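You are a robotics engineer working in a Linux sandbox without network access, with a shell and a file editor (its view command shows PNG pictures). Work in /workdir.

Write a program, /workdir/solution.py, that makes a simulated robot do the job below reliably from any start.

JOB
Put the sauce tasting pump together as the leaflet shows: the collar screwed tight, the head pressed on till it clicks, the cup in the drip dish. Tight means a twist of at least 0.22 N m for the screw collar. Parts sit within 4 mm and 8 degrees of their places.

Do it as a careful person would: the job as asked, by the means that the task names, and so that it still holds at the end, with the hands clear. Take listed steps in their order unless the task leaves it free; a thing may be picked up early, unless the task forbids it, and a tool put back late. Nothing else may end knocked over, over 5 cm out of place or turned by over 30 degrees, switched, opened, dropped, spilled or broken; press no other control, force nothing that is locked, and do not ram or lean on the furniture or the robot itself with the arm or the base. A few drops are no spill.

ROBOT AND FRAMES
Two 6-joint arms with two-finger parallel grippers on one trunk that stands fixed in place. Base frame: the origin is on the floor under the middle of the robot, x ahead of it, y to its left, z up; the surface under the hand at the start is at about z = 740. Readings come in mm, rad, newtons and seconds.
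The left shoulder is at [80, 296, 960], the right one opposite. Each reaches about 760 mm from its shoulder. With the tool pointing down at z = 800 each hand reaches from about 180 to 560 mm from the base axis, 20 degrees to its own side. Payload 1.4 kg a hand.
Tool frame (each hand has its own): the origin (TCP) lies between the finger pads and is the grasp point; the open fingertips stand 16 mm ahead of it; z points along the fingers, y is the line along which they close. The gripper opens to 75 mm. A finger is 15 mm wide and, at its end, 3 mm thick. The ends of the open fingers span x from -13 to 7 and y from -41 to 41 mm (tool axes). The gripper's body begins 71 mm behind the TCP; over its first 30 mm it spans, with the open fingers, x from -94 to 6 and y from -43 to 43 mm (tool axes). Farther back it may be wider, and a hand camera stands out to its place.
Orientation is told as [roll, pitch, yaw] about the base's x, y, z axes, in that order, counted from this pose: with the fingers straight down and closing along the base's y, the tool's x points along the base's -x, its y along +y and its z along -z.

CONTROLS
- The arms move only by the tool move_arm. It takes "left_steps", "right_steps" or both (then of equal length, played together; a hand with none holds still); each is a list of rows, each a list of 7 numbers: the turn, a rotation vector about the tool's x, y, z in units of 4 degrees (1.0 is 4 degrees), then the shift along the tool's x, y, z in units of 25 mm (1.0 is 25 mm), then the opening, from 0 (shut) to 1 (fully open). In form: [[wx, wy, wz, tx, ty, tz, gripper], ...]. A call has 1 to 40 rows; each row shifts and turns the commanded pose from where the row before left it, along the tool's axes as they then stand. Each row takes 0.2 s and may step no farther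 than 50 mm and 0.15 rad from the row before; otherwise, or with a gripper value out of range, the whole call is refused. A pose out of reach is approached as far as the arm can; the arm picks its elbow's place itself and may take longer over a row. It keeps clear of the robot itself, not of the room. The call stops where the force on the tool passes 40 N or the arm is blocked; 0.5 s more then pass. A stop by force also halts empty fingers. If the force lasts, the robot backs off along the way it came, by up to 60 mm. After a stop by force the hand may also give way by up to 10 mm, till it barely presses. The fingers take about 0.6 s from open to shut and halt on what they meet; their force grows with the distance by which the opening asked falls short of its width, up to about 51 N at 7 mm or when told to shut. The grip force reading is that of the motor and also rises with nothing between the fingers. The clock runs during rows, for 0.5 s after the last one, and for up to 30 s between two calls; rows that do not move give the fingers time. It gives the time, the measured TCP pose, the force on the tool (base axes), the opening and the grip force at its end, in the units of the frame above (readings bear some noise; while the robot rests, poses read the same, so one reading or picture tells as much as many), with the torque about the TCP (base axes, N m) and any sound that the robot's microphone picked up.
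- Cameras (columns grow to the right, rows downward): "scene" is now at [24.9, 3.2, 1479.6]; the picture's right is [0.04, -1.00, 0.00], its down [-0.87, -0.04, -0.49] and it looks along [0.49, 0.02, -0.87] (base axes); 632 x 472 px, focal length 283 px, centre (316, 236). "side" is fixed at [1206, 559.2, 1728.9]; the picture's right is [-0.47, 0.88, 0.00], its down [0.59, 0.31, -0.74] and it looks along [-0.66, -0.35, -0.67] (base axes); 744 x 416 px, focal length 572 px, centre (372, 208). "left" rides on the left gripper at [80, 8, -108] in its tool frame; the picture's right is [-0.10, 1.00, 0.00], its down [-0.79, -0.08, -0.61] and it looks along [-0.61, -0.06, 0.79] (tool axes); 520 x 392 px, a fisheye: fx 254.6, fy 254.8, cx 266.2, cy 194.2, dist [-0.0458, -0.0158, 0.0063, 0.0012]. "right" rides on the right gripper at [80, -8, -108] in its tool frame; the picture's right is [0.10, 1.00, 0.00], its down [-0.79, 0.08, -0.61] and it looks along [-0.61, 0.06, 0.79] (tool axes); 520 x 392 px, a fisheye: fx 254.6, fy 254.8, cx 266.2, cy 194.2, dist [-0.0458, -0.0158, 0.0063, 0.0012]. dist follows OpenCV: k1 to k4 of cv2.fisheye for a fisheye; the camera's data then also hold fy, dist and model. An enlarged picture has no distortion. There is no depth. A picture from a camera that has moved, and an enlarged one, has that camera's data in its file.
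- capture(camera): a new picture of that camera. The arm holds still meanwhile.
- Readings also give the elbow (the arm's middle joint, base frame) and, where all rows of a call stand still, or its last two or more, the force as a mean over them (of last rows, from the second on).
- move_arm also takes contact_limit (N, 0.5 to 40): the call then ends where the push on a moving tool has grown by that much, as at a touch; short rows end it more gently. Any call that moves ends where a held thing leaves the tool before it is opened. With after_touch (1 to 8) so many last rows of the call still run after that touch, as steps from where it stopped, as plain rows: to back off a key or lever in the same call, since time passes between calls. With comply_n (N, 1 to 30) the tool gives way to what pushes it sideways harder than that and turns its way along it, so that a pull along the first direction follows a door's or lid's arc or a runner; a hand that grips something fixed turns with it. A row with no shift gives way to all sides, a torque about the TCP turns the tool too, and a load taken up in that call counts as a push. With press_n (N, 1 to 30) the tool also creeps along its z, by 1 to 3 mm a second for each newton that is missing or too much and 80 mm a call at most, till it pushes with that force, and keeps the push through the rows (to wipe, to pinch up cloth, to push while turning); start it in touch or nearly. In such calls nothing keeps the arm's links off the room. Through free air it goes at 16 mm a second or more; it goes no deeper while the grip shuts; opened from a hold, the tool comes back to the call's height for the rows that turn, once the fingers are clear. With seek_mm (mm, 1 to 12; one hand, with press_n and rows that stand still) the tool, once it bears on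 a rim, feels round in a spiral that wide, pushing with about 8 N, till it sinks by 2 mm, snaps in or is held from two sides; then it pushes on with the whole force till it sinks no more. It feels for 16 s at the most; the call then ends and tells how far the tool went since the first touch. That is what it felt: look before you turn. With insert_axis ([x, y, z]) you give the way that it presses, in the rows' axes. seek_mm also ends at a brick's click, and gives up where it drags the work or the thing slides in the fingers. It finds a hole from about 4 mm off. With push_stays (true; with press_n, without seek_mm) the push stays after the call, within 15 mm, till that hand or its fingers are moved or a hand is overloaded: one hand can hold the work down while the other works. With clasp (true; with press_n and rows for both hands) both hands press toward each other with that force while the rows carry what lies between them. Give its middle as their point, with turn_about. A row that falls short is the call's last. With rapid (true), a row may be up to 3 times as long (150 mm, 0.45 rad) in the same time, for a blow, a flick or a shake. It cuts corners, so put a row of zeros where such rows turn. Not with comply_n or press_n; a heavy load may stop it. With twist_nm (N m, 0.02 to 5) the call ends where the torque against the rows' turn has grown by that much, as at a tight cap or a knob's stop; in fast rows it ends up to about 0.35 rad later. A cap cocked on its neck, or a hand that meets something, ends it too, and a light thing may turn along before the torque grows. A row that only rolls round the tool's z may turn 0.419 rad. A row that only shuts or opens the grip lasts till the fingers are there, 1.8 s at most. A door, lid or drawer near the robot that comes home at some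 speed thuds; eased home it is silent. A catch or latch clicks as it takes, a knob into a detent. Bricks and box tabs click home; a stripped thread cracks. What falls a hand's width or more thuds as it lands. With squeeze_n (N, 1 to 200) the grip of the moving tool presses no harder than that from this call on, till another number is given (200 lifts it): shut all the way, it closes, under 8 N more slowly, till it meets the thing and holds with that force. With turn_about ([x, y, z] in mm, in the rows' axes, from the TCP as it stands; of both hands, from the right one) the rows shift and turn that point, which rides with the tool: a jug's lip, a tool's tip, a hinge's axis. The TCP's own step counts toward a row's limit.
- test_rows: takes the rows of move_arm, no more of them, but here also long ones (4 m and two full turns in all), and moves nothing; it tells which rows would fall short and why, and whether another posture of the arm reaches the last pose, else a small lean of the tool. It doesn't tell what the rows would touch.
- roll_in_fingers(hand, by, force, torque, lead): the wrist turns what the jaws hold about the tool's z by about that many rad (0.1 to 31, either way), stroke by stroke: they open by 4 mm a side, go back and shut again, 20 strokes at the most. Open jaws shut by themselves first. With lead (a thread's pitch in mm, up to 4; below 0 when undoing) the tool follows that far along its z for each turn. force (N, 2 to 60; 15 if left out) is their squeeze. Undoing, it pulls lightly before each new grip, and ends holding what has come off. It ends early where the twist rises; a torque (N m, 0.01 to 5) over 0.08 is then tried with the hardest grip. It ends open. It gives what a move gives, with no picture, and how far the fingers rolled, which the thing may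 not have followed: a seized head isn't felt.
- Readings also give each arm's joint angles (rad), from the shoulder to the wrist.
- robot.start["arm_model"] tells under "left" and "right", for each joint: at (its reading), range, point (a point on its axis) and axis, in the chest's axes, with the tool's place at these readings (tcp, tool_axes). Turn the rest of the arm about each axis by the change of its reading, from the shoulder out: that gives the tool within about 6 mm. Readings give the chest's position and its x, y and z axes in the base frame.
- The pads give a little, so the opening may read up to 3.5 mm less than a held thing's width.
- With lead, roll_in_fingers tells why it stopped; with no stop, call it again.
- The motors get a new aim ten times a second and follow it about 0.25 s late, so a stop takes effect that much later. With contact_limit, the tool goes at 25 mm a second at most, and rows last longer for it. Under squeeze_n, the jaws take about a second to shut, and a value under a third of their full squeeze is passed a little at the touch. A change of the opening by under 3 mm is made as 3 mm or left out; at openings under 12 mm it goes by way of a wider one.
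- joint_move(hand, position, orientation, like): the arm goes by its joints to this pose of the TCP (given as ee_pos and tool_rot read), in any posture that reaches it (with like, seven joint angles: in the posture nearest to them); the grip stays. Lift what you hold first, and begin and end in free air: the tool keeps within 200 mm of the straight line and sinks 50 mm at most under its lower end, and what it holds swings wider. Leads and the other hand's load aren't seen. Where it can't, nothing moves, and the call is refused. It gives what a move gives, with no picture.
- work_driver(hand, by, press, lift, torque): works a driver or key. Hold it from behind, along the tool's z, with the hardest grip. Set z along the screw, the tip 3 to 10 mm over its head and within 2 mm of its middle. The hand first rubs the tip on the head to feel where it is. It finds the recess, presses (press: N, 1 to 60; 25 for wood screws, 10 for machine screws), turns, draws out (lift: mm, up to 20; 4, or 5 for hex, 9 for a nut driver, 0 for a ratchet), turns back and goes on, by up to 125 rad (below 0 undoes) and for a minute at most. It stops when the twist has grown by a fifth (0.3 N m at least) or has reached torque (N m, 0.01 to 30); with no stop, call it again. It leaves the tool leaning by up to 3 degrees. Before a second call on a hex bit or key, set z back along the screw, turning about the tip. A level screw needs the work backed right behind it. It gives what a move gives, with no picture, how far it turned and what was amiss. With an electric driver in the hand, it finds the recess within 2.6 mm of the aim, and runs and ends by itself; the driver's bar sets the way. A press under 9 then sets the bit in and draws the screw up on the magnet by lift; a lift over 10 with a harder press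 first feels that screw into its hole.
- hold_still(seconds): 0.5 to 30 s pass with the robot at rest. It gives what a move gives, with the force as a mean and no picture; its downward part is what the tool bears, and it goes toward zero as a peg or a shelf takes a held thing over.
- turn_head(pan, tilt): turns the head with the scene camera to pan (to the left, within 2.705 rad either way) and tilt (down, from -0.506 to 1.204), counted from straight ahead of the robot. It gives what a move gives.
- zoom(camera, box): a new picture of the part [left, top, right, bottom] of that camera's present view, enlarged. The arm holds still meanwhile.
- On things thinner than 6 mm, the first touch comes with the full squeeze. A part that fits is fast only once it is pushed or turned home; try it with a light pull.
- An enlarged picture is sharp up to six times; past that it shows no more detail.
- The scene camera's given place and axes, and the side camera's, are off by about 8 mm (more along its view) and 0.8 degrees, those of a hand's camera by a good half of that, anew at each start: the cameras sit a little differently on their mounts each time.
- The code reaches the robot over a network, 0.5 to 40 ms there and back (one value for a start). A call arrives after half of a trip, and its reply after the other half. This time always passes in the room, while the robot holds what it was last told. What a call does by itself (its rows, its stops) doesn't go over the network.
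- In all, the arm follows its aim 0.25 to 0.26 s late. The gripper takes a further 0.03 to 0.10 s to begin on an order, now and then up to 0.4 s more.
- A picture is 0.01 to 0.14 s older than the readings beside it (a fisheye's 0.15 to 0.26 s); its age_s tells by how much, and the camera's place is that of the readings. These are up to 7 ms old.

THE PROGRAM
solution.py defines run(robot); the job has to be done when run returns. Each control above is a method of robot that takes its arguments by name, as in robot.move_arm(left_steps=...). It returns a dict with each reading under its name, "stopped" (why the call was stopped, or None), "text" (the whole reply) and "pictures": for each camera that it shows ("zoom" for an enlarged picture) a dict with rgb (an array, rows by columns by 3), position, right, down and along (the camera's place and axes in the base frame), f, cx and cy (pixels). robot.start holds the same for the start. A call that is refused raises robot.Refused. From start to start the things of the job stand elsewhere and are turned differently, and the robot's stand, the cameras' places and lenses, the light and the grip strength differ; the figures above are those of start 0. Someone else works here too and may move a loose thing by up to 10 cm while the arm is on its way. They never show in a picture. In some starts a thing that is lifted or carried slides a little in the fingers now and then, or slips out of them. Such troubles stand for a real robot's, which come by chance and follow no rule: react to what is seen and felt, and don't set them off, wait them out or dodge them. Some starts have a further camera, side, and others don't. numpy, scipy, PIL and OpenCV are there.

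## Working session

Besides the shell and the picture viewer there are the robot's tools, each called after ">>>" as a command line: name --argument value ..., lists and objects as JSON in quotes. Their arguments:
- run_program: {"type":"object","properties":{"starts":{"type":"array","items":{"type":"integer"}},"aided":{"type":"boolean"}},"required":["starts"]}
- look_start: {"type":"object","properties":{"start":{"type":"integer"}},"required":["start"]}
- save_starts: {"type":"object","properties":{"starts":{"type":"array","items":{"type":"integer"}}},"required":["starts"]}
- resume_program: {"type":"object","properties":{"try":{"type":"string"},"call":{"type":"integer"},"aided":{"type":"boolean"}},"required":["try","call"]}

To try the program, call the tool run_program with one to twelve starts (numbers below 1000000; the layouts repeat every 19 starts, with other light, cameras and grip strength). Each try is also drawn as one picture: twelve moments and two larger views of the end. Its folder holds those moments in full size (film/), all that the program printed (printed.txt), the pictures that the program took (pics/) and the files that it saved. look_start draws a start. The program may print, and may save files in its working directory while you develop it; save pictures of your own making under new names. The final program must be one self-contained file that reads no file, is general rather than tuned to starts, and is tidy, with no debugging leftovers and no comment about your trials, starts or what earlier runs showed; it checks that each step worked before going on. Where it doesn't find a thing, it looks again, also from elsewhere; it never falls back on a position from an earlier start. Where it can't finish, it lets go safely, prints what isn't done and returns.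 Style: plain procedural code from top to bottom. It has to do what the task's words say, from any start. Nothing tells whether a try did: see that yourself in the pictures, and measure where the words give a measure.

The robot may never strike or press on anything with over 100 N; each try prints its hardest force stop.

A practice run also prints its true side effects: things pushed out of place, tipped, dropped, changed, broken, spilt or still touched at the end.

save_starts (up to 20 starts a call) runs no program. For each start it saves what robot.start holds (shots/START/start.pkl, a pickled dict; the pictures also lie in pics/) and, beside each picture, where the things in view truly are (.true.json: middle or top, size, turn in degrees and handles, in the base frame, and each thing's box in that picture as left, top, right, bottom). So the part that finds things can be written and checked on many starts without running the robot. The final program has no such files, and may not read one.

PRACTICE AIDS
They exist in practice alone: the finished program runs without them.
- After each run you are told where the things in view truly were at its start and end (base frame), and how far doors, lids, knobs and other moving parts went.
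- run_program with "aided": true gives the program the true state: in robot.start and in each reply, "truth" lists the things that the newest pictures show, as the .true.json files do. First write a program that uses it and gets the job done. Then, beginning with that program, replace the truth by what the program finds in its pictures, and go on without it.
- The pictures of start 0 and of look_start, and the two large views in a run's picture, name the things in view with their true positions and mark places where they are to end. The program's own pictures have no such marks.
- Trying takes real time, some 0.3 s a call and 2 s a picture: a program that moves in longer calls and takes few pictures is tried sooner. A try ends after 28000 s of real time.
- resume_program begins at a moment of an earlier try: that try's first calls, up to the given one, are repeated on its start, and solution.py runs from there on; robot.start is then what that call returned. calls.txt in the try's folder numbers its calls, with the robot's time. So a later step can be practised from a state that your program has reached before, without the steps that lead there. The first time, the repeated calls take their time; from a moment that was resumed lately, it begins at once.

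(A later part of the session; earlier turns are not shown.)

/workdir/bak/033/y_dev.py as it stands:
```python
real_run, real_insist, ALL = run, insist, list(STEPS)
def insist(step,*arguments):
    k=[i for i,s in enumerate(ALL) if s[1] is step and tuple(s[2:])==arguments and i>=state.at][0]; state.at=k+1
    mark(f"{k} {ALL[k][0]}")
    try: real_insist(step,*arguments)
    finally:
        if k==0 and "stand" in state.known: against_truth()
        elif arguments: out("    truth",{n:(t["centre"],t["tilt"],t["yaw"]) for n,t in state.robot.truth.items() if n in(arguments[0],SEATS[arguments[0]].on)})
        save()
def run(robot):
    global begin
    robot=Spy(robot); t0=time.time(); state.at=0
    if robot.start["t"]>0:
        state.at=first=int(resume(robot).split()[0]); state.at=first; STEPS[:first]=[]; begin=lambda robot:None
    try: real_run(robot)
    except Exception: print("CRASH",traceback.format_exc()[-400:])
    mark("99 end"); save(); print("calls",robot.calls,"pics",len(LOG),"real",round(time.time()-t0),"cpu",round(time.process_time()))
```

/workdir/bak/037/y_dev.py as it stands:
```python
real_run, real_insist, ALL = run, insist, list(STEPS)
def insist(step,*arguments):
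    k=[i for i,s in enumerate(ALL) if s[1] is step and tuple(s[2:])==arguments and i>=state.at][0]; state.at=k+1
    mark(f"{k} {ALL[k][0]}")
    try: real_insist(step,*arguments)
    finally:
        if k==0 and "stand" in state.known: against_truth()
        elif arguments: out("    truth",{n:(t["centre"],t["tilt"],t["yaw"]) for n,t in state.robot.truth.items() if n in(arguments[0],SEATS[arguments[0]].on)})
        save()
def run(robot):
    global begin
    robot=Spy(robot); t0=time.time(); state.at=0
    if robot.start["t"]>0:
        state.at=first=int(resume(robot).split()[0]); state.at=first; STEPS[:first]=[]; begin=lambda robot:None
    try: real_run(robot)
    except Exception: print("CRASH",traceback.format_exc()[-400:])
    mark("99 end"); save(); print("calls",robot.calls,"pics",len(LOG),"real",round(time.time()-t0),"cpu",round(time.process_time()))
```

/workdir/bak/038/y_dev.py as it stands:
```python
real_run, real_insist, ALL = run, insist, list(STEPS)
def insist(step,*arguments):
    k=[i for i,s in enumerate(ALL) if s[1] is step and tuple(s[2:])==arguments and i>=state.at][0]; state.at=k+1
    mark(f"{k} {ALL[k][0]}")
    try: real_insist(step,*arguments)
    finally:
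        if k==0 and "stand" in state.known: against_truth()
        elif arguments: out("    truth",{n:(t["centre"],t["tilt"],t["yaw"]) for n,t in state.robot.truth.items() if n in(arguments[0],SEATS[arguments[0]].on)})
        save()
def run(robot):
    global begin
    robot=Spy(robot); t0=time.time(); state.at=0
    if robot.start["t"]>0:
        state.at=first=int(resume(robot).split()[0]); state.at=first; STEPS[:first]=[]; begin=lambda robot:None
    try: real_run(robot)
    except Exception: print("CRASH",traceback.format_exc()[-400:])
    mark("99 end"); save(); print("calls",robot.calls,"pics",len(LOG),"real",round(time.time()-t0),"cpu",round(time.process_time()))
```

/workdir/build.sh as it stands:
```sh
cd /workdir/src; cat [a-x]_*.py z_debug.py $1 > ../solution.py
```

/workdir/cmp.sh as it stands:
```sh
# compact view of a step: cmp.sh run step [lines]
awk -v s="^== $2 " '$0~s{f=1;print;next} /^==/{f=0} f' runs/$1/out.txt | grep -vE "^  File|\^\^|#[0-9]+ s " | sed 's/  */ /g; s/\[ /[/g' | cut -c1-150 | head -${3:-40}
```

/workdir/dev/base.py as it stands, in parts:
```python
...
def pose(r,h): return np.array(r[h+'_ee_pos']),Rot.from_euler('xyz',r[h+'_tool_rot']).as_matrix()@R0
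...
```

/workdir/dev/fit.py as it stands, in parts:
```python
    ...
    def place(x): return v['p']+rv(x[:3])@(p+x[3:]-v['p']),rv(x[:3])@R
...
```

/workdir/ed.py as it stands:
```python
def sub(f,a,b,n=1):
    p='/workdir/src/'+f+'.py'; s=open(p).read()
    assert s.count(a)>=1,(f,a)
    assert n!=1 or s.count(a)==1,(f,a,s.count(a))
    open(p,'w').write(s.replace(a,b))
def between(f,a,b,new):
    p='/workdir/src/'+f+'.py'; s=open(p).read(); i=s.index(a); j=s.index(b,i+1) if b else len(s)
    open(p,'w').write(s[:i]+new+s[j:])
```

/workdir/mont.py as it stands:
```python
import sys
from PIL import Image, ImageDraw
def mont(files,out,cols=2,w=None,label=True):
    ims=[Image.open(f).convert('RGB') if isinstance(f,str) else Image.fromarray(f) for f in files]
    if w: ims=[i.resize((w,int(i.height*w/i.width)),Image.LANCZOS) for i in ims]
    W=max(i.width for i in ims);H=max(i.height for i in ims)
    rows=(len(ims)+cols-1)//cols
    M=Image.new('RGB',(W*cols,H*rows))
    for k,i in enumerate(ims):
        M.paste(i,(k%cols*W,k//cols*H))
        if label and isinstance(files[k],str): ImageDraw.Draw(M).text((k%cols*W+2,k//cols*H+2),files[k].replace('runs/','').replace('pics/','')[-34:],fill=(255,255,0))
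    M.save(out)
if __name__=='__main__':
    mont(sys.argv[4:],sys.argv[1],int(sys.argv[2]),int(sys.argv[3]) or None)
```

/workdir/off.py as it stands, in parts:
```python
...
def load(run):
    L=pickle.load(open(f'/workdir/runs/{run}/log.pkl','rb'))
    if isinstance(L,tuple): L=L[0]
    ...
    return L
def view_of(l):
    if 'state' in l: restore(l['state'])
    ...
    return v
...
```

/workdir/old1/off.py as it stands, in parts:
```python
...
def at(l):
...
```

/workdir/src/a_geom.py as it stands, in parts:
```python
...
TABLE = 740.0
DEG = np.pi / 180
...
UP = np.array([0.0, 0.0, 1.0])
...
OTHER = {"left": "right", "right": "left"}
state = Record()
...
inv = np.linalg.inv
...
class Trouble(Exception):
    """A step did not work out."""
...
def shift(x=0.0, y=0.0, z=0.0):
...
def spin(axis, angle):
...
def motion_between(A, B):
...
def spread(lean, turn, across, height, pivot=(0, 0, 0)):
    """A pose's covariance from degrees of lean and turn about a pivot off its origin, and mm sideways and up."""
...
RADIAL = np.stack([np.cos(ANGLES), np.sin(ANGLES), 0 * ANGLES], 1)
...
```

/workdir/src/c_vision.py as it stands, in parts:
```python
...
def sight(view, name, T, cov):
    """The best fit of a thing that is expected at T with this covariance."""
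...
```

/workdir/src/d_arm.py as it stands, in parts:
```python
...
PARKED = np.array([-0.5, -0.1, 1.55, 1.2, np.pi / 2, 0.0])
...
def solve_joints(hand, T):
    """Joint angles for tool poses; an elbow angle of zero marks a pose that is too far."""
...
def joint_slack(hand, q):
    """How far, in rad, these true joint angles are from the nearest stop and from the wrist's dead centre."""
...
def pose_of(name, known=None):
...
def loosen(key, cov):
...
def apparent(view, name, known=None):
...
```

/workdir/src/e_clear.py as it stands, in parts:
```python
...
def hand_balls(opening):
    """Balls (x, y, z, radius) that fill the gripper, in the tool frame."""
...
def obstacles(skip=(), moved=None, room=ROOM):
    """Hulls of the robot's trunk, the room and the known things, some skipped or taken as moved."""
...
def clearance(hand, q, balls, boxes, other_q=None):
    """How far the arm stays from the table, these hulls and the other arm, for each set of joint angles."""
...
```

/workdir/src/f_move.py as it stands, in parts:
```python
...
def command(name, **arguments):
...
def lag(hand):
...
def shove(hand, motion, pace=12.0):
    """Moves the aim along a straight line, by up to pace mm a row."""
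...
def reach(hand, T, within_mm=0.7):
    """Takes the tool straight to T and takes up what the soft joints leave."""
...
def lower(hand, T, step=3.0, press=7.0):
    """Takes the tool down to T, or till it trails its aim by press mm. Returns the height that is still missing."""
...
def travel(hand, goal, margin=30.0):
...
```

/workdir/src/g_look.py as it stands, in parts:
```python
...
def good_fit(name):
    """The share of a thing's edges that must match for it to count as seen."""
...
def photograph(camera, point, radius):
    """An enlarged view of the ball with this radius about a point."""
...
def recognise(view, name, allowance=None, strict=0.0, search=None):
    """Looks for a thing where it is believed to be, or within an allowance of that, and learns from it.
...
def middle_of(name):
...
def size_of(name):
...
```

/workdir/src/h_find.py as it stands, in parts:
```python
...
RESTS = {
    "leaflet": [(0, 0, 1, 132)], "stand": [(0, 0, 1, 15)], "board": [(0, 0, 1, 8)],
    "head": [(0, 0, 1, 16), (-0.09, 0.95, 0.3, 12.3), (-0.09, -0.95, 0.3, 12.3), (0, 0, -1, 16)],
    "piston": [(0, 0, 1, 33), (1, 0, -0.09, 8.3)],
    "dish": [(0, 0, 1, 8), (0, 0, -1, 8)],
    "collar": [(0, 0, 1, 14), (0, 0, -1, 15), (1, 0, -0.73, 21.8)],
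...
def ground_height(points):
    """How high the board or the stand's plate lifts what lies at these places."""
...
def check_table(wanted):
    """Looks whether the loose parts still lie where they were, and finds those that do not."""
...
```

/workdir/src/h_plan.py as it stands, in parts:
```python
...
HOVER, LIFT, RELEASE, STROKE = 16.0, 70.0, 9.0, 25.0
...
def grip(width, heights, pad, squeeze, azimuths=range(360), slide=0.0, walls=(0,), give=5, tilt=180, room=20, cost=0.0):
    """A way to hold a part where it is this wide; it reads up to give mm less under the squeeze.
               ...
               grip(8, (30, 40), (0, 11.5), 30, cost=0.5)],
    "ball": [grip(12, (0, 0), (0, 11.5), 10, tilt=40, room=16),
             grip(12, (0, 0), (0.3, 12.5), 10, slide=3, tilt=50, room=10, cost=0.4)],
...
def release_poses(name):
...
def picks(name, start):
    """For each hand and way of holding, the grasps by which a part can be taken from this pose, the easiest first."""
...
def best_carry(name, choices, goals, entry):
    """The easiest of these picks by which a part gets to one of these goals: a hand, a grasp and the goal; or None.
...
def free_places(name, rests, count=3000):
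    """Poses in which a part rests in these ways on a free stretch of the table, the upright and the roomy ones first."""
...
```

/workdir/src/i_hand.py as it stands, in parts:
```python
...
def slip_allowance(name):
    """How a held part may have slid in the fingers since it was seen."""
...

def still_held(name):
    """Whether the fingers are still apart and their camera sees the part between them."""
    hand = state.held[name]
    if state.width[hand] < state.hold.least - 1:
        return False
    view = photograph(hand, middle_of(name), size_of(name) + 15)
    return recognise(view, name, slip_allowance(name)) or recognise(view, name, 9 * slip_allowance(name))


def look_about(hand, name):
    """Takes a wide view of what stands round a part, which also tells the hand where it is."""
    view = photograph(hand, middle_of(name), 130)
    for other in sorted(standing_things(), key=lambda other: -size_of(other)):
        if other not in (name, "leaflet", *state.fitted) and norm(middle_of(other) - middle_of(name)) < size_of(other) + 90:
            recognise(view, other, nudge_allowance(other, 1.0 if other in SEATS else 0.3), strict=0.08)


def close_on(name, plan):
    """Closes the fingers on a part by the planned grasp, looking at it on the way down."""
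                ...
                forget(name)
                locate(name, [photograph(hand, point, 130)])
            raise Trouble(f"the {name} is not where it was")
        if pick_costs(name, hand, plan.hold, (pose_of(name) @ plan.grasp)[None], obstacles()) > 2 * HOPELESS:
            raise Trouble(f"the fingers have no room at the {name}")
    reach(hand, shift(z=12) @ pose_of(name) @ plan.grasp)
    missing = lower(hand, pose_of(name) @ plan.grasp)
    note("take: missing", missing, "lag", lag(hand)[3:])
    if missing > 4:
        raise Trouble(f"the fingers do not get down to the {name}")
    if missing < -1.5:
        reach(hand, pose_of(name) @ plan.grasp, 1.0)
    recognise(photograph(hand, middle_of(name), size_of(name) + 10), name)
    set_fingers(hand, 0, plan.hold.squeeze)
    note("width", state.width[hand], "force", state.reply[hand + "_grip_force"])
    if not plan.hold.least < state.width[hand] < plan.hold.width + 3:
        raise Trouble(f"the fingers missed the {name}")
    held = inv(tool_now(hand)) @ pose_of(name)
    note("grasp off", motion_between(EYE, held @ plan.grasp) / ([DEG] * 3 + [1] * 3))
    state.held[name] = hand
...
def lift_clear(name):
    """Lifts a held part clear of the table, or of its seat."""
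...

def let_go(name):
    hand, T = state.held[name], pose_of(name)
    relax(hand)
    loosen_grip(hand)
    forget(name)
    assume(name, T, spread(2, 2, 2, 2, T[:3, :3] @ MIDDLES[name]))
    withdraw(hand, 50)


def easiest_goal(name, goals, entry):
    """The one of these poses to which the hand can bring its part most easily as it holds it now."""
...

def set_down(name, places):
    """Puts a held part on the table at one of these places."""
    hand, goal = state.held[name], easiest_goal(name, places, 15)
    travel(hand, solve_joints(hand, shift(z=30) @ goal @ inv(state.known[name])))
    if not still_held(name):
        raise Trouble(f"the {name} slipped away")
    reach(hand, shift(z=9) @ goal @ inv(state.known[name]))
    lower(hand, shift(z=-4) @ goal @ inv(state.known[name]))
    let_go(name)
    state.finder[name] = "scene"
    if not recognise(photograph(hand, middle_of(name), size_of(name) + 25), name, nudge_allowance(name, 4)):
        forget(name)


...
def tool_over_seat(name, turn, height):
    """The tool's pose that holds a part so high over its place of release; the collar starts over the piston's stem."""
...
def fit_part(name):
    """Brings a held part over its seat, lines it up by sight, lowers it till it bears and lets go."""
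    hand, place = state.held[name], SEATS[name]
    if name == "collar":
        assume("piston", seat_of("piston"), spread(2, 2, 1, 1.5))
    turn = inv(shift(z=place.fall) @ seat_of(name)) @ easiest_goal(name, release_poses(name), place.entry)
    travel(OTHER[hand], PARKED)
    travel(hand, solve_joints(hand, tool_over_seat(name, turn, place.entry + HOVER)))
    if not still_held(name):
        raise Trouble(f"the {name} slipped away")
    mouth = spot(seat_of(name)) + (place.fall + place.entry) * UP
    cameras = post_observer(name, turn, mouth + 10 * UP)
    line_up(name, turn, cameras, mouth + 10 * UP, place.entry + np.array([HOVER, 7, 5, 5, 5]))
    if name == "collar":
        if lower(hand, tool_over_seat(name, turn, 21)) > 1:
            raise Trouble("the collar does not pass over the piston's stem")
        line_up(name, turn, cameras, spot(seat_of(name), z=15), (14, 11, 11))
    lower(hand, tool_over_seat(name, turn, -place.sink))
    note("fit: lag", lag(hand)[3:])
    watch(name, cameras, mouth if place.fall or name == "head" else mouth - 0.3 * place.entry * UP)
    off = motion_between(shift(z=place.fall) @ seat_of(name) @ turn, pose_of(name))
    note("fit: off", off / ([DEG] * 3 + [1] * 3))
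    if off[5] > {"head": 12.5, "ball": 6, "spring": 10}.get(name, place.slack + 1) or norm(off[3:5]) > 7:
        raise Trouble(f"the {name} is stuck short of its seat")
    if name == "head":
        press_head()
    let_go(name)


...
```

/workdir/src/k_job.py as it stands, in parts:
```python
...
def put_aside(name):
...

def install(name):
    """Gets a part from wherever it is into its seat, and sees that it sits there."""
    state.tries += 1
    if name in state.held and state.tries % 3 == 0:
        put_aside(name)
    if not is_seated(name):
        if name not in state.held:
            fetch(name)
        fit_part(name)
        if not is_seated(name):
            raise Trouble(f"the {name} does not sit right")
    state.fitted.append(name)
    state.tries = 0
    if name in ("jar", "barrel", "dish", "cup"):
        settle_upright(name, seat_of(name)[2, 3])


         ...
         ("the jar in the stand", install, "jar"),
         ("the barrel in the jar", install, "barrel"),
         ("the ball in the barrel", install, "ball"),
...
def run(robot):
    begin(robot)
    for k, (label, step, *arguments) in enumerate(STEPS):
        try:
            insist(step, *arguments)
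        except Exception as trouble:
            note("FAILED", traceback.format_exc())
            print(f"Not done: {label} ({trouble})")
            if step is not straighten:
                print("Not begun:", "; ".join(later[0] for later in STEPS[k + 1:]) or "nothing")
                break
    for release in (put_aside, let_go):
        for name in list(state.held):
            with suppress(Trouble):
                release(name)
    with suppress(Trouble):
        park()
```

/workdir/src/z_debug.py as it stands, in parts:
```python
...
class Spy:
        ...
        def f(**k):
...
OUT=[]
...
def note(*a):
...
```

```bash
cd /workdir; python - <<'E'
from ed import *
between('i_hand','def still_held(name):','def look_about','''def follow_slide(view, name):
    """Tries how far a held part may have slid and swung in the fingers, and takes over what fits the view best."""
    tool, fits = apparent(view, state.held[name]), []
    turn = np.kron(np.eye(2), tool[:3, :3])
    cov = 2 * turn @ slip_allowance(name) @ turn.T + spread(0.3, 0.3, 0.3, 0.3)
    for way in (UP, -tool[2, :3] * [1, 0, 1]):
        for slide in range(0, 29, 7):
            for swing in range(-36, 37, 12):
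                slid = shift(*(slide * way + 8 * UP)) @ spin("y", swing * DEG) @ shift(z=-8) @ state.known[name]
                fit = sight(view, name, tool @ slid, cov)
                fits.append((fit.quality * min(fit.share + 0.7, 1) - 0.1 * bool(slide or swing), fit.T))
    quality, T = max(fits, key=lambda fit: fit[0])
    note("slide", quality, motion_between(state.known[name], inv(tool) @ T) / ([DEG] * 3 + [1] * 3))
    if quality > good_fit(name):
        state.known[name] = inv(tool) @ T
        loosen(name, 4 * slip_allowance(name))
        return recognise(view, name)


def still_held(name):
    """Whether a part is seen or felt between the fingers."""
    hand = state.held[name]
    if state.width[hand] < min(state.hold.least - 1, 4):
        return False
    view = photograph(hand, middle_of(name), size_of(name) + 22)
    if recognise(view, name, slip_allowance(name), strict=0.1) or follow_slide(view, name):
        return True
    command("hold_still", seconds=2)
    return state.width[hand] > 4


''')
between('i_hand','def set_down(name, places):','    let_go(name)\n    state.finder','''def hover(name, goals, entry):
    """Brings a held part high over the easiest of these poses and sees how it lies in the fingers. Returns that pose."""
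    hand, goal = state.held[name], easiest_goal(name, goals, entry)
    q = solve_joints(hand, shift(z=entry + HOVER + np.array([24, 12, 0])) @ goal @ inv(state.known[name]))
    easy = (joint_slack(hand, q) > 0.03) & (clearance(hand, q, hand_balls(state.width[hand]), obstacles(), PARKED) > 12)
    travel(OTHER[hand], PARKED)
    travel(hand, q[np.argmax([*easy[:2], True])])
    if not still_held(name):
        raise Trouble(f"the {name} slipped away")
    return easiest_goal(name, goal[None], entry)


def set_down(name, places):
    """Puts a held part on the table at one of these places."""
    hand, goal = state.held[name], hover(name, places, 15)
    reach(hand, shift(z=15) @ goal @ inv(state.known[name]))
    lower(hand, shift(z=-4) @ goal @ inv(state.known[name]))
''')
sub('i_hand','''@ easiest_goal(name, release_poses(name), place.entry)
    travel(OTHER[hand], PARKED)
    travel(hand, solve_joints(hand, tool_over_seat(name, turn, place.entry + HOVER)))
    if not still_held(name):
        raise Trouble(f"the {name} slipped away")
''','''@ hover(name, release_poses(name), place.entry)
''')
sub('i_hand','''    if missing > 4:
        raise Trouble(f"the fingers do not get down to the {name}")
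    if missing < -1.5:
''','''    if missing > 4 + (name == "ball"):
        raise Trouble(f"the fingers do not get down to the {name}")
    if -lag(hand)[5] > 5:
        shove(hand, -0.6 * lag(hand))
    elif missing < -1.5:
''')
sub('h_plan','grip(12, (0, 0), (0, 11.5), 10, tilt=40','grip(12, (0, 0), (0, 12.2), 10, tilt=40')
sub('k_job','''def install(name):''','''def secure_ball():
    """Moves the ball to the open table if it lies so near the board's edge that a jolt would send it rolling."""
    if "ball" not in state.held:
        check_table("barrel")
        heights = ground_height(middle_of("ball") + 8 * RADIAL) if "ball" in state.known else [0]
        if not np.ptp(heights) or middle_of("ball")[2] < TABLE + 11:
            return
        plan = best_carry("ball", picks("ball", pose_of("ball")), free_places("ball", RESTS["ball"])[:100], 15)
        if not plan:
            return
        close_on("ball", plan)
        lift_clear("ball")
    put_aside("ball")


def install(name):''')
sub('k_job','''         ("the barrel in the jar", install, "barrel"),''','''         ("the ball kept from rolling", secure_ball),
         ("the barrel in the jar", install, "barrel"),''')
sub('k_job','if step is not straighten:','if step not in (straighten, secure_ball):')
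E
cat > /tmp/sh.py <<'E'
exec(open('/workdir/off.py').read())
VERBOSE=False
state.robot=Record(calls=0)
for run,k,n in (('038_start105',45,'jar'),('038_start105',46,'jar'),('031_start44',303,'head')):
    L=load(run); v=view_of(L[k]); t0=time.time(); print(run,k,follow_slide(v,n),OUT[-1],round(time.time()-t0))
import collections
cnt=collections.Counter()
for run in sorted(glob.glob('/workdir/runs/03[78]_start*')):
    run=run.split('/')[-1]; L=load(run)
    for k,l in enumerate(L):
        h=l['state']['held']; f=l.get('fits',[])
        if f and all(x[0]==f[0][0] for x in f) and h.get(f[0][0])==l['camera'] and f[0][3]<good_fit(f[0][0])+.13 and cnt[f[0][0]]<6:
            n=f[0][0]; cnt[n]+=1; v=view_of(l); t0=time.time(); print(run,k,n,round(f[0][3],2),follow_slide(v,n),OUT[-1],round(time.time()-t0))
E
python /tmp/sh.py
```

```text
038_start105 45 True     slide 0.65 [-0.33 -6.01 -0.25 -1.84  0.33 22.49] 15
038_start105 46 True     slide 0.67 [-0.35 -6.02 -0.27 -1.96  0.39 22.69] 14
031_start44 303 True     slide 0.61 [ -0.22 -34.57  -1.74 -18.15  -0.49   5.57] 4
037_start84 246 cup 0.41 True     slide 0.4 [ 0.52  0.15  0.68 -1.03  0.13  2.48] 12
037_start84 247 cup 0.48 True     slide 0.48 [-0.02  0.37  0.11  0.29 -0.25 -0.76] 12
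037_start85 105 spring 0.41 True     slide 0.41 [ 0.01 -0.18 -0.05  0.41  0.01 -0.49] 28
037_start85 147 collar 0.54 True     slide 0.54 [ 0.03 -0.21  0.05  0.29 -0.11 -0.27] 14
037_start85 244 cup 0.45 True     slide 0.43 [ 0.21 -0.25  0.82 -0.53 -0.27  1.3 ] 13
037_start86 115 spring 0.46 True     slide 0.46 [-0.04 -0.08 -0.1   0.19  0.03 -0.26] 31
037_start87 76 barrel 0.49 True     slide 0.49 [ 0.    0.1   0.17 -0.05  0.12 -0.04] 9
037_start87 265 cup 0.41 True     slide 0.41 [-0.01 -0.02  0.74 -0.68  0.35  1.05] 14
037_start87 266 cup 0.44 True     slide 0.45 [ 0.37  0.08 -0.04  0.97  0.05 -1.68] 14
037_start88 220 cup 0.46 True     slide 0.46 [-0.42 -0.87 -1.38 -0.98  0.25  2.06] 12
037_start90 44 jar 0.49 True     slide 0.49 [-0.23  1.28  0.09  0.38  0.43  0.13] 12
037_start90 104 spring 0.4 True     slide 0.42 [ 0.01  0.25  0.33  1.09 -0.06 -1.75] 28
037_start90 105 spring 0.35 True     slide 0.41 [-0.12  0.08 -0.07 -0.14  0.07  0.31] 26
037_start90 154 collar 0.54 True     slide 0.54 [-0.03 -0.14  0.03 -0.1   0.04 -0.08] 13
037_start90 155 collar 0.53 True     slide 0.53 [ 0.04 -0.11 -0.01  0.03 -0.04 -0.1 ] 14
037_start91 105 spring 0.45 True     slide 0.45 [-0.37 -0.05 -0.17  0.04  0.22 -0.73] 26
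038_start105 45 jar 0.36 True     slide 0.65 [-0.33 -6.01 -0.24 -1.84  0.33 22.48] 14
038_start105 46 jar 0.31 True     slide 0.67 [-0.37 -6.06 -0.34 -1.71  0.36 22.11] 13
038_start94 45 jar 0.27 True     slide 0.55 [ -0.18 -12.82   0.31  -3.67   0.46  23.39] 12
038_start94 97 spring 0.45 True     slide 0.46 [ 0.2   0.33 -0.26 -0.43 -0.1  -3.3 ] 25
038_start94 184 head 0.54 True     slide 0.71 [-0.67 -4.2  -1.79 -1.71 -0.53  2.69] 4
038_start95 146 barrel 0.53 True     slide 0.53 [-0.04 -0.01  0.05  0.06  0.1  -0.11] 5
038_start95 157 collar 0.52 True     slide 0.52 [ 0.02 -0.25 -0.04 -0.27 -0.18  0.28] 14
```

```bash
cd /workdir; python - <<'E'
from ed import *
between('i_hand','def follow_slide(view, name):','def still_held','''def follow_slide(view, name):
    """Tries how a held part may have slid and swung in the fingers, and takes over what fits the view clearly better."""
    tool = apparent(view, state.held[name])
    turn = np.kron(np.eye(2), tool[:3, :3])
    cov = 2 * turn @ slip_allowance(name) @ turn.T + spread(0.3, 0.3, 0.3, 0.3)
    slips = [shift(*(slide * way + 8 * UP)) @ spin("y", swing * DEG) @ shift(z=-8) for slide in range(0, 29, 7)
             for way in (UP, -tool[2, :3] * [1, 0, 1]) for swing in (0, -12, 12, -24, 24, -36, 36)]
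    fits = [sight(view, name, tool @ slip @ state.known[name], cov) for slip in slips[7:]]
    best = max(fits, key=lambda fit: fit.quality * min(fit.share + 0.7, 1))
    note("slide", best.quality, fits[0].quality, motion_between(state.known[name], inv(tool) @ best.T) / ([DEG] * 3 + [1] * 3))
    if best.quality > max(fits[0].quality, good_fit(name)) + 0.1:
        state.known[name] = inv(tool) @ best.T
        loosen(name, 3 * slip_allowance(name))
    return recognise(view, name, slip_allowance(name))


''')
E
sh build.sh y_dev.py; python -c "import solution"; mkdir -p bak/039; cp src/*.py bak/039/
```

```text
(no output)
```

>>> run_program --starts '[105,96,124,115,127,116,117,118]' --aided true

```text
start 105: the program ran to its end; ended at 1835 s after 1582 calls; force stops 0; side effects: none; picture: runs/039_start105/film.png
truly, at the start (base frame, mm): square pump jar middle [385.0, -275.0, 792.0], turned 171.0 degrees; pump barrel middle [426.0, 308.0, 753.0], turned -123.0 degrees; valve ball middle [354.0, 329.0, 746.0], turned -30.0 degrees; pump spring middle [370.0, 51.0, 758.0], turned -119.0 degrees; pump piston middle [292.0, 100.0, 781.0], turned -78.0 degrees; drip dish middle [369.0, -409.0, 748.0], turned -36.0 degrees; tasting cup middle [505.0, -211.0, 758.0], turned 39.0 degrees; screw collar middle [605.0, -195.0, 754.0], turned 134.0 degrees; pump head middle [242.0, 188.0, 756.0], turned 122.0 degrees; drying board middle [320.0, 195.0, 767.0], turned -90.0 degrees; pump stand middle [358.0, -50.0, 760.0], turned -90.0 degrees; pump leaflet middle [558.0, 163.0, 873.0], turned -89.0 degrees
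truly, at the end (base frame, mm): square pump jar middle [390.0, -50.0, 802.0], turned -91.0 degrees; pump barrel middle [390.0, -50.0, 813.0], turned -38.0 degrees; valve ball middle [390.0, -50.0, 815.0], turned 0.0 degrees; pump spring middle [390.0, -49.0, 832.0], turned -60.0 degrees; pump piston middle [390.0, -50.0, 883.0], turned -158.0 degrees; drip dish middle [369.0, -409.0, 748.0], turned -36.0 degrees; tasting cup middle [505.0, -211.0, 758.0], turned 39.0 degrees; screw collar middle [390.0, -50.0, 858.0], turned -53.0 degrees; pump head middle [321.0, 254.0, 764.0], turned -35.0 degrees; drying board middle [320.0, 195.0, 767.0], turned -90.0 degrees; pump leaflet middle [558.0, 163.0, 873.0], turned -90.0 degrees
    625 TROUBLE the spring is stuck short of its seat
    631 TROUBLE there is no clear way for the left arm
    1330 TROUBLE the left arm was stopped: stopped in row 8 (left hand): the held thing left the tool; the commanded pose is now the measured one
    1347 TROUBLE no hand can get at the head
    1373 TROUBLE the head is not where it was
    1379 TROUBLE no hand can get at the head
    1427 TROUBLE the fingers missed the head
    1447 TROUBLE the head is not where it was
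    1453 TROUBLE no hand can get at the head
    1477 TROUBLE the head is not where it was
    1504 TROUBLE the head is not where it was
    1510 TROUBLE no hand can get at the head
    1543 TROUBLE the head is not where it was
    1549 TROUBLE no hand can get at the head
    1573 TROUBLE the head is not where it was
    1579 TROUBLE no hand can get at the head
Not done: the head clicked on (no hand can get at the head)
Not begun: the head upright; the dish in its frame; the cup in the dish; the spout over the cup; the cup in the middle of the dish
calls 1582 pics 338 real 1428 cpu 422

start 96: the program ran to its end; ended at 1544 s after 1476 calls; force stops 0; side effects: none; picture: runs/039_start96/film.png
truly, at the start (base frame, mm): square pump jar middle [462.0, -265.0, 792.0], turned 147.0 degrees; pump barrel middle [315.0, 197.0, 761.0], turned 48.0 degrees; valve ball middle [229.0, 81.0, 754.0], turned -109.0 degrees; pump spring middle [449.0, 135.0, 758.0], turned 19.0 degrees; pump piston middle [468.0, 27.0, 773.0], turned -121.0 degrees; drip dish middle [309.0, -334.0, 748.0], turned -25.0 degrees; tasting cup middle [542.0, -381.0, 758.0], turned 57.0 degrees; screw collar middle [570.0, -296.0, 754.0], turned 153.0 degrees; pump head middle [439.0, 338.0, 756.0], turned -174.0 degrees; drying board middle [311.0, 136.0, 767.0], turned -87.0 degrees; pump stand middle [408.0, -100.0, 760.0], turned -90.0 degrees; pump leaflet middle [614.0, 140.0, 873.0], turned -90.0 degrees
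truly, at the end (base frame, mm): square pump jar middle [441.0, -101.0, 802.0], turned 180.0 degrees; pump barrel middle [441.0, -101.0, 813.0], turned 82.0 degrees; valve ball middle [441.0, -101.0, 815.0], turned 85.0 degrees; pump spring middle [440.0, -101.0, 832.0], turned 40.0 degrees; pump piston middle [440.0, -101.0, 884.0], turned -120.0 degrees; drip dish middle [369.0, -100.0, 758.0], turned 90.0 degrees; tasting cup middle [369.0, -99.0, 772.0], turned 88.0 degrees; screw collar middle [441.0, -101.0, 858.0], turned 146.0 degrees; pump head middle [409.0, -101.0, 919.0], turned -89.0 degrees
    360 TROUBLE the fingers do not get down to the ball
    401 TROUBLE the fingers do not get down to the ball
    511 TROUBLE the spring is not where it was
calls 1476 pics 251 real 1022 cpu 157

start 124: the program ran to its end; ended at 2021 s after 1889 calls; force stops 0; side effects: none; picture: runs/039_start124/film.png
truly, at the start (base frame, mm): square pump jar middle [385.0, -275.0, 792.0], turned 171.0 degrees; pump barrel middle [426.0, 308.0, 753.0], turned -123.0 degrees; valve ball middle [354.0, 329.0, 746.0], turned -30.0 degrees; pump spring middle [370.0, 51.0, 758.0], turned -119.0 degrees; pump piston middle [292.0, 100.0, 781.0], turned -78.0 degrees; drip dish middle [369.0, -409.0, 748.0], turned -36.0 degrees; tasting cup middle [505.0, -211.0, 758.0], turned 39.0 degrees; screw collar middle [605.0, -195.0, 754.0], turned 134.0 degrees; pump head middle [242.0, 188.0, 756.0], turned 122.0 degrees; drying board middle [320.0, 195.0, 767.0], turned -90.0 degrees; pump stand middle [358.0, -50.0, 760.0], turned -90.0 degrees; pump leaflet middle [558.0, 163.0, 873.0], turned -89.0 degrees
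truly, at the end (base frame, mm): square pump jar middle [391.0, -50.0, 802.0], turned 179.0 degrees; pump barrel middle [391.0, -50.0, 813.0], turned -147.0 degrees; valve ball middle [391.0, -50.0, 815.0], turned -90.0 degrees; pump spring middle [390.0, -50.0, 832.0], turned 19.0 degrees; pump piston middle [391.0, -50.0, 883.0], turned -159.0 degrees; drip dish middle [319.0, -51.0, 758.0], turned 90.0 degrees; tasting cup middle [319.0, -52.0, 772.0], turned -95.0 degrees; screw collar middle [391.0, -50.0, 858.0], turned 140.0 degrees; pump head middle [362.0, -50.0, 920.0], turned -90.0 degrees; drying board middle [320.0, 195.0, 767.0], turned -90.0 degrees; pump leaflet middle [558.0, 163.0, 873.0], turned -89.0 degrees
    337 TROUBLE the right arm was stopped: stopped in row 10 (right hand): the held thing left the tool; the commanded pose is now the measured one
    783 TROUBLE the spring is stuck short of its seat
    1390 TROUBLE the fingers do not get down to the head
calls 1889 pics 326 real 1466 cpu 303

start 115: the program ran to its end; ended at 2245 s after 1387 calls; force stops 0; side effects: pump ball on the floor; picture: runs/039_start115/film.png
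truly, at the start (base frame, mm): square pump jar middle [462.0, -265.0, 792.0], turned 147.0 degrees; pump barrel middle [315.0, 197.0, 761.0], turned 48.0 degrees; valve ball middle [229.0, 81.0, 754.0], turned -109.0 degrees; pump spring middle [449.0, 135.0, 758.0], turned 19.0 degrees; pump piston middle [468.0, 27.0, 773.0], turned -121.0 degrees; drip dish middle [309.0, -334.0, 748.0], turned -25.0 degrees; tasting cup middle [542.0, -381.0, 758.0], turned 57.0 degrees; screw collar middle [570.0, -296.0, 754.0], turned 153.0 degrees; pump head middle [439.0, 338.0, 756.0], turned -174.0 degrees; pump stand middle [408.0, -100.0, 760.0], turned -90.0 degrees; drying board middle [311.0, 136.0, 767.0], turned -87.0 degrees; pump leaflet middle [614.0, 140.0, 873.0], turned -90.0 degrees
truly, at the end (base frame, mm): square pump jar middle [440.0, -100.0, 802.0], turned -180.0 degrees; pump barrel middle [441.0, -101.0, 813.0], turned 74.0 degrees; valve ball middle [2554.0, 1677.0, 6.0], turned -106.0 degrees; pump spring middle [449.0, 135.0, 758.0], turned 19.0 degrees; pump piston middle [468.0, 27.0, 773.0], turned -121.0 degrees; drip dish middle [309.0, -334.0, 748.0], turned -25.0 degrees; tasting cup middle [542.0, -381.0, 758.0], turned 57.0 degrees; screw collar middle [570.0, -296.0, 754.0], turned 153.0 degrees; pump head middle [439.0, 338.0, 756.0], turned -174.0 degrees
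    395 TROUBLE the ball is nowhere to be seen
    471 TROUBLE the ball is nowhere to be seen
    548 TROUBLE the ball is nowhere to be seen
    625 TROUBLE the ball is nowhere to be seen
    701 TROUBLE the ball is nowhere to be seen
    777 TROUBLE the ball is nowhere to be seen
    853 TROUBLE the ball is nowhere to be seen
    929 TROUBLE the ball is nowhere to be seen
    1005 TROUBLE the ball is nowhere to be seen
    1081 TROUBLE the ball is nowhere to be seen
    1157 TROUBLE the ball is nowhere to be seen
    1233 TROUBLE the ball is nowhere to be seen
    1309 TROUBLE the ball is nowhere to be seen
    1385 TROUBLE the ball is nowhere to be seen
Not done: the ball in the barrel (the ball is nowhere to be seen)
Not begun: the spring in the barrel; the piston in the barrel; the barrel in the middle of the jar; the collar on the jar; the collar screwed tight; the head clicked on; the head upright; the dish in its frame; the cup in the dish; the spout over the cup; the cup in the middle of the dish
calls 1387 pics 444 real 1083 cpu 156

start 127: the program ran to its end; ended at 1720 s after 1638 calls; force stops 0; side effects: none; picture: runs/039_start127/film.png
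truly, at the start (base frame, mm): square pump jar middle [208.0, -260.0, 792.0], turned 27.0 degrees; pump barrel middle [196.0, 245.0, 753.0], turned 27.0 degrees; valve ball middle [199.0, 128.0, 746.0], turned 92.0 degrees; pump spring middle [362.0, 253.0, 766.0], turned -39.0 degrees; pump piston middle [228.0, 45.0, 773.0], turned -118.0 degrees; drip dish middle [270.0, -363.0, 748.0], turned -24.0 degrees; tasting cup middle [372.0, -323.0, 758.0], turned -139.0 degrees; screw collar middle [221.0, -125.0, 754.0], turned -6.0 degrees; pump head middle [337.0, 435.0, 756.0], turned -90.0 degrees; pump stand middle [358.0, 0.0, 760.0], turned -90.0 degrees; drying board middle [331.0, 221.0, 767.0], turned -84.0 degrees; pump leaflet middle [566.0, 226.0, 873.0], turned -89.0 degrees
truly, at the end (base frame, mm): square pump jar middle [390.0, 0.0, 802.0], turned 179.0 degrees; pump barrel middle [390.0, -1.0, 813.0], turned -1.0 degrees; valve ball middle [390.0, -1.0, 815.0], turned -130.0 degrees; pump spring middle [390.0, -1.0, 832.0], turned -18.0 degrees; pump piston middle [390.0, -1.0, 883.0], turned -169.0 degrees; drip dish middle [318.0, -1.0, 758.0], turned 90.0 degrees; tasting cup middle [319.0, 1.0, 772.0], turned 92.0 degrees; screw collar middle [390.0, 0.0, 858.0], turned 159.0 degrees; pump head middle [362.0, -1.0, 920.0], turned -90.0 degrees; drying board middle [331.0, 221.0, 767.0], turned -84.0 degrees; pump leaflet middle [566.0, 226.0, 873.0], turned -89.0 degrees
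calls 1638 pics 280 real 1166 cpu 192

start 116: the program ran to its end; ended at 1727 s after 1597 calls; force stops 0; side effects: none; picture: runs/039_start116/film.png
truly, at the start (base frame, mm): square pump jar middle [520.0, -61.0, 792.0], turned -114.0 degrees; pump barrel middle [410.0, 337.0, 753.0], turned -166.0 degrees; valve ball middle [249.0, 118.0, 746.0], turned -176.0 degrees; pump spring middle [209.0, 487.0, 758.0], turned -11.0 degrees; pump piston middle [244.0, -49.0, 773.0], turned 104.0 degrees; drip dish middle [233.0, -149.0, 748.0], turned 48.0 degrees; tasting cup middle [458.0, -203.0, 758.0], turned 176.0 degrees; screw collar middle [218.0, -265.0, 754.0], turned 87.0 degrees; pump head middle [401.0, 166.0, 756.0], turned 92.0 degrees; pump stand middle [358.0, 50.0, 760.0], turned -90.0 degrees; drying board middle [250.0, 277.0, 767.0], turned -98.0 degrees; pump leaflet middle [564.0, 290.0, 873.0], turned -90.0 degrees
truly, at the end (base frame, mm): square pump jar middle [390.0, 50.0, 802.0], turned -180.0 degrees; pump barrel middle [390.0, 50.0, 813.0], turned -135.0 degrees; valve ball middle [390.0, 50.0, 815.0], turned 74.0 degrees; pump spring middle [391.0, 50.0, 832.0], turned -150.0 degrees; pump piston middle [389.0, 50.0, 884.0], turned -162.0 degrees; drip dish middle [319.0, 50.0, 758.0], turned 90.0 degrees; tasting cup middle [318.0, 49.0, 772.0], turned -140.0 degrees; screw collar middle [390.0, 50.0, 858.0], turned -165.0 degrees; pump head middle [359.0, 50.0, 919.0], turned -90.0 degrees; pump leaflet middle [564.0, 290.0, 873.0], turned -90.0 degrees; drying board middle [250.0, 277.0, 767.0], turned -98.0 degrees
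    502 TROUBLE the spring is not where it was
    520 TROUBLE the spring is not where it was
    1386 TROUBLE there is no clear way for the left arm
calls 1597 pics 272 real 1169 cpu 186

start 117: the program ran to its end; ended at 1750 s after 1651 calls; force stops 0; side effects: none; picture: runs/039_start117/film.png
truly, at the start (base frame, mm): square pump jar middle [296.0, -77.0, 792.0], turned -36.0 degrees; pump barrel middle [411.0, 504.0, 753.0], turned -155.0 degrees; valve ball middle [226.0, 472.0, 746.0], turned 168.0 degrees; pump spring middle [314.0, 353.0, 766.0], turned -106.0 degrees; pump piston middle [311.0, 410.0, 781.0], turned 123.0 degrees; drip dish middle [272.0, -262.0, 748.0], turned 41.0 degrees; tasting cup middle [467.0, -91.0, 758.0], turned 171.0 degrees; screw collar middle [186.0, -115.0, 754.0], turned -21.0 degrees; pump head middle [407.0, 215.0, 756.0], turned -92.0 degrees; pump stand middle [358.0, 100.0, 760.0], turned -90.0 degrees; drying board middle [320.0, 345.0, 767.0], turned -90.0 degrees; pump leaflet middle [564.0, 340.0, 873.0], turned -90.0 degrees
truly, at the end (base frame, mm): square pump jar middle [391.0, 99.0, 802.0], turned 0.0 degrees; pump barrel middle [391.0, 99.0, 813.0], turned 118.0 degrees; valve ball middle [391.0, 99.0, 815.0], turned 151.0 degrees; pump spring middle [391.0, 99.0, 832.0], turned -107.0 degrees; pump piston middle [391.0, 99.0, 883.0], turned 164.0 degrees; drip dish middle [319.0, 100.0, 758.0], turned 90.0 degrees; tasting cup middle [320.0, 102.0, 772.0], turned 113.0 degrees; screw collar middle [391.0, 99.0, 858.0], turned 133.0 degrees; pump head middle [362.0, 99.0, 920.0], turned -90.0 degrees; drying board middle [320.0, 345.0, 767.0], turned -90.0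 degrees; pump leaflet middle [564.0, 340.0, 873.0], turned -90.0 degrees
    326 TROUBLE the barrel is stuck short of its seat
    615 TROUBLE the spring is stuck short of its seat
calls 1651 pics 277 real 1150 cpu 166

start 118: the program ran to its end; ended at 1652 s after 1598 calls; force stops 0; side effects: none; picture: runs/039_start118/film.png
truly, at the start (base frame, mm): square pump jar middle [392.0, -282.0, 792.0], turned -96.0 degrees; pump barrel middle [456.0, 363.0, 753.0], turned -52.0 degrees; valve ball middle [312.0, 212.0, 754.0], turned -180.0 degrees; pump spring middle [299.0, -50.0, 758.0], turned -125.0 degrees; pump piston middle [351.0, 282.0, 773.0], turned -75.0 degrees; drip dish middle [533.0, -527.0, 748.0], turned -105.0 degrees; tasting cup middle [392.0, -476.0, 758.0], turned 7.0 degrees; screw collar middle [304.0, -111.0, 754.0], turned -90.0 degrees; pump head middle [343.0, 96.0, 764.0], turned 63.0 degrees; pump stand middle [458.0, -100.0, 760.0], turned -90.0 degrees; drying board middle [385.0, 123.0, 767.0], turned -91.0 degrees; pump leaflet middle [662.0, 113.0, 873.0], turned -91.0 degrees
truly, at the end (base frame, mm): square pump jar middle [490.0, -99.0, 802.0], turned -90.0 degrees; pump barrel middle [490.0, -98.0, 813.0], turned 109.0 degrees; valve ball middle [490.0, -98.0, 815.0], turned 137.0 degrees; pump spring middle [491.0, -99.0, 832.0], turned -86.0 degrees; pump piston middle [489.0, -99.0, 884.0], turned -74.0 degrees; drip dish middle [419.0, -100.0, 758.0], turned -90.0 degrees; tasting cup middle [420.0, -100.0, 772.0], turned 73.0 degrees; screw collar middle [490.0, -99.0, 858.0], turned -58.0 degrees; pump head middle [460.0, -98.0, 920.0], turned -90.0 degrees
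    810 TROUBLE the collar is not where it was
calls 1598 pics 261 real 1132 cpu 153
```

```bash
cd /workdir; ls runs | tail -9; sh cmp.sh 039_start115 2 40; sh cmp.sh 039_start115 3 30; grep -n '!!' runs/039_start115/out.txt; echo; sh cmp.sh 039_start96 2 40
```

```text
038_start97
039_start105
039_start115
039_start116
039_start117
039_start118
039_start124
039_start127
039_start96
== 2 the ball kept from rolling at call 176 t 190
== 3 the barrel in the jar at call 180 t 197
 plan left True 0.58 27 2.92
 #60 l board q0.67 sh0.95 s3 d[0.6 0.1 -0.5][0.4 -0.5 2.5]
 #61 l barrel q0.90 sh1.00 s1 d[2.1 -1.2 0.3][2.5 1.2 -2.9]
 #62 l barrel q0.90 sh1.00 s0 d[-0.6 0.8 -0.2][0.4 -1.1 0.4]
 #63 l barrel q0.88 sh1.00 s0 d[-0.9 1. -0.1][0.5 0. 0.7]
 take: missing -0.33 lag [0.77 0.88 -0.82]
 #64 l barrel q0.88 sh1.00 s1 d[0.4 -0.3 0.1][0. -0.8 0.4]
 width 26.0 force 27.0
 grasp off [-0.39 0.12 0.07 -0.64 -0.57 -1.82]
 !! 214 move_arm None ['heard: thud']
 #65 l barrel q0.88 sh0.97 s0 d[0.2 0.2 0.2][-0.3 -0.2 0.3]
 goal cost 0.27
 #66 l barrel q0.64 sh0.97 s0 d[-0. 0.3 0. ][-0.1 0.1 -0. ]
 goal cost 0.27
 #67 l stand q0.00 sh0.00 s0 d[0. 0. 0.][0. 0. 0.]
 #67 l stand q0.00 sh0.00 s0 d[0. 0. 0.][0. 0. 0.]
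 #67 l jar q0.00 sh0.00 s0 d[0.3 0.2 0.1][-0.4 2.1 -1.8]
 #67 l barrel q0.70 sh0.97 s0 d[-0.1 -0.1 0. ][0. -0.1 0. ]
 #68 r stand q0.70 sh0.33 s3 d[-0.4 0.4 0.1][-2.2 1.4 -3.3]
 #68 r jar q0.64 sh0.88 s3 d[0.1 -0.1 -0.5][-0.4 1.2 -1.3]
 #68 r barrel q0.71 sh0.43 s7 d[-0.6 -1.4 -0. ][4.5 -1. -0.9]
 off [0.39 1.29 -0.25 -6.04 1.38 1.44]
 #69 l stand q0.00 sh0.00 s0 d[0. 0. 0.][0. 0. 0.]
 #69 l stand q0.00 sh0.00 s0 d[0. 0. 0.][0. 0. 0.]
 #69 l jar q0.81 sh0.17 s2 d[0.3 0.2 0.3][1.4 3.9 -0.7]
 #69 l barrel q0.64 sh0.96 s0 d[0.3 0.9 0. ][-1. 0.4 -0.1]
 #70 r stand q0.70 sh0.37 s0 d[0. -0. -0.1][-0.1 0.4 -0.4]
 #70 r jar q0.62 sh0.86 s1 d[0.3 -0. -0.1][-0. 0.4 -0.4]
 #70 r barrel q0.66 sh0.45 s2 d[-0.3 -0.8 0. ][0.9 -0.4 -0.4]
119:   !! 214 move_arm None ['heard: thud']

== 2 the ball kept from rolling at call 192 t 205
```

```bash
cd /workdir; cat /tmp/tr.py; cat /tmp/show.py; sh cmp.sh 039_start105 10 120 | grep -v "board\|stand q\|jar q\|barrel q"
```

```text
exec(open('/workdir/off.py').read())
L=load(sys.argv[1]); names=sys.argv[4:]; last={}
for k in range(int(sys.argv[2]),min(int(sys.argv[3])+1,len(L))):
    l=L[k]; t={NAMES[t['name']]:t for t in (l['truth'] or []) if t['name'] in NAMES}
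    now={n:f"{n}:{[int(a) for a in t[n]['centre']]},{t[n]['tilt']},{int(t[n]['yaw'])}" for n in names if n in t}
    s=' '.join(v for n,v in now.items() if last.get(n)!=v); last.update(now)
    if s: print(k,l['call'],l['camera'][0],s)
exec(open('/workdir/off.py').read())
L=load(sys.argv[1]); ims=[]
for k in map(int,sys.argv[4:]):
    v=view_of(L[k]); im=draw(v,[(n,F) for n,T,F,q in L[k].get('fits',[])] if sys.argv[3]!='raw' else [],1,0.7)
    cv2.putText(im,str(k),(4,22),0,0.8,(255,255,0),2); ims.append(im)
n=int(sys.argv[2]); grid(ims,n,min(640,1600//n))
== 10 the head clicked on at call 1286 t 1331
 plan left False 1.65 21 8.51
 #215 l head q0.69 sh1.00 s1 d[1.1 -1. -0.4][0.3 -0.3 1. ]
 #216 l head q0.68 sh1.00 s1 d[0.5 -0.5 0.2][-0.1 -0.1 0.7]
 #217 l head q0.66 sh1.00 s1 d[0.4 -0.3 0. ][0.3 0.2 0.7]
 take: missing 0.08 lag [0.08 1.01 0.2 ]
 #218 l head q0.66 sh1.00 s1 d[0.3 0.1 -0. ][-0.4 -0.3 0.4]
 width 20.7 force 28.8
 grasp off [0.44 0.26 0.07 0.88 -1.57 0.6 ]
 #219 l head q0.75 sh0.96 s0 d[-0.9 -0.5 0.2][-0.3 0.7 -0.1]
 goal cost 0.2
 !! 1330 move_arm stopped in row 8 (left hand): the held thing left the tool; the commanded pose is now the measured one []
 TROUBLE the left arm was stopped: stopped in row 8 (left hand): the held thing left the tool; the commanded pose is now the measured one
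 located head 0.83 scene [323.92 250.2 764. ] [0. 0. -1.]
 TROUBLE no hand can get at the head
 located head 0.7 scene [317.62 242.58 764. ] [0. 0. 1.]
 plan left True 0.69 38 23.58
 #243 l head q0.37 sh1.00 s1 d[-0. 0.1 1.6][-2.2 -1.9 0.1]
 located head 0.72 left [323.98 249.74 764. ] [0. 0. -1.]
 #245 l head q0.70 sh1.00 s2 d[-1.1 0.1 5.9][-0.7 1.7 1.8]
 TROUBLE the head is not where it was
 TROUBLE no hand can get at the head
 located head 0.7 scene [317.55 242.5 764. ] [0. 0. 1.]
 plan left True 0.98 38 11.67
 #260 l head q0.67 sh1.00 s2 d[0. 0.1 2.4][1.8 0.8 -0.4]
 #261 l head q0.59 sh1.00 s1 d[-0.1 0.2 0.3][-0.1 0.7 -0.8]
 #262 l head q0.53 sh1.00 s1 d[-0.1 0. 0.2][0.6 1.1 -0.4]
 take: missing -0.49 lag [1.23 0.16 1.54]
 #263 l head q0.52 sh0.97 s1 d[-0.2 0. 0. ][0.6 0.4 -0.4]
 width 22.1 force 34.3
 TROUBLE the fingers missed the head
 plan left True 1.28 38 23.83
 #267 l head q0.21 sh0.90 s2 d[-0. -0.1 1. ][2.1 3.6 -0.4]
 located head 0.66 left [322.44 248.71 764. ] [0. 0. -1.]
 #269 l head q0.70 sh1.00 s3 d[-1.1 0.2 7.2][-1.3 3.5 1.7]
 TROUBLE the head is not where it was
 TROUBLE no hand can get at the head
 located head 0.72 scene [317.68 247.25 764. ] [0. 0. 1.]
 plan left False 0.35 38 51.98
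 #284 l head q0.30 sh0.88 s1 d[-0.7 0.4 0.8][0.9 0.6 -3.2]
 located head 0.61 left [308.86 200.52 764. ] [0. 0. -1.]
 #286 l head q0.45 sh1.00 s1 d[-0.3 -0.5 0.8][-1.4 -0.3 1. ]
 TROUBLE the head is not where it was
 located head 0.72 scene [317.8 247.18 764. ] [0. 0. 1.]
 plan right False 0.22 38 26.59
 #299 r head q0.29 sh0.88 s1 d[2.1 -1.1 0.9][2.2 1.8 -1.9]
 located head 0.87 right [325.33 249.14 764. ] [0. 0. -1.]
 #301 r head q0.78 sh1.00 s7 d[0.1 0.3 11.8][-3.2 0.1 3.9]
 TROUBLE the head is not where it was
 TROUBLE no hand can get at the head
 located head 0.72 scene [317.84 247.13 764. ] [0. 0. 1.]
 plan right False 0.24 38 30.52
 #316 r head q0.42 sh0.80 s5 d[1.1 0.2 2. ][1. -3.2 -8.4]
 located head 0.85 right [322.52 250.78 764. ] [0. 0. -1.]
 #318 r head q0.73 sh1.00 s1 d[0.5 -1.2 0.5][-0.2 -1.3 4.4]
 TROUBLE the head is not where it was
 TROUBLE no hand can get at the head
 located head 0.72 scene [317.81 247.1 764. ] [0. 0. 1.]
 plan right False 0.91 38 33.58
 #333 r head q0.38 sh0.85 s3 d[0.9 0. 0.5][0.5 -1.6 -6.8]
 located head 0.84 right [320.16 252.52 764. ] [0. 0. -1.]
 #335 r head q0.72 sh1.00 s5 d[0.4 -0.9 -9.6][1.5 -2.7 3.6]
 TROUBLE the head is not where it was
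 TROUBLE no hand can get at the head
 truth {'piston': ([390.0, -50.0, 883.0], 0, -158.0), 'head': ([321.0, 254.0, 764.0], 180, -35.0)}
 FAILED Traceback (most recent call last):
 insist(step, *arguments)
 try: real_insist(step,*arguments)
 return step(*arguments)
 fetch(name)
 plan, direct = plan_carry(name)
 raise Trouble(f"no hand can get at the {name}")
<run_path>.Trouble: no hand can get at the head
```

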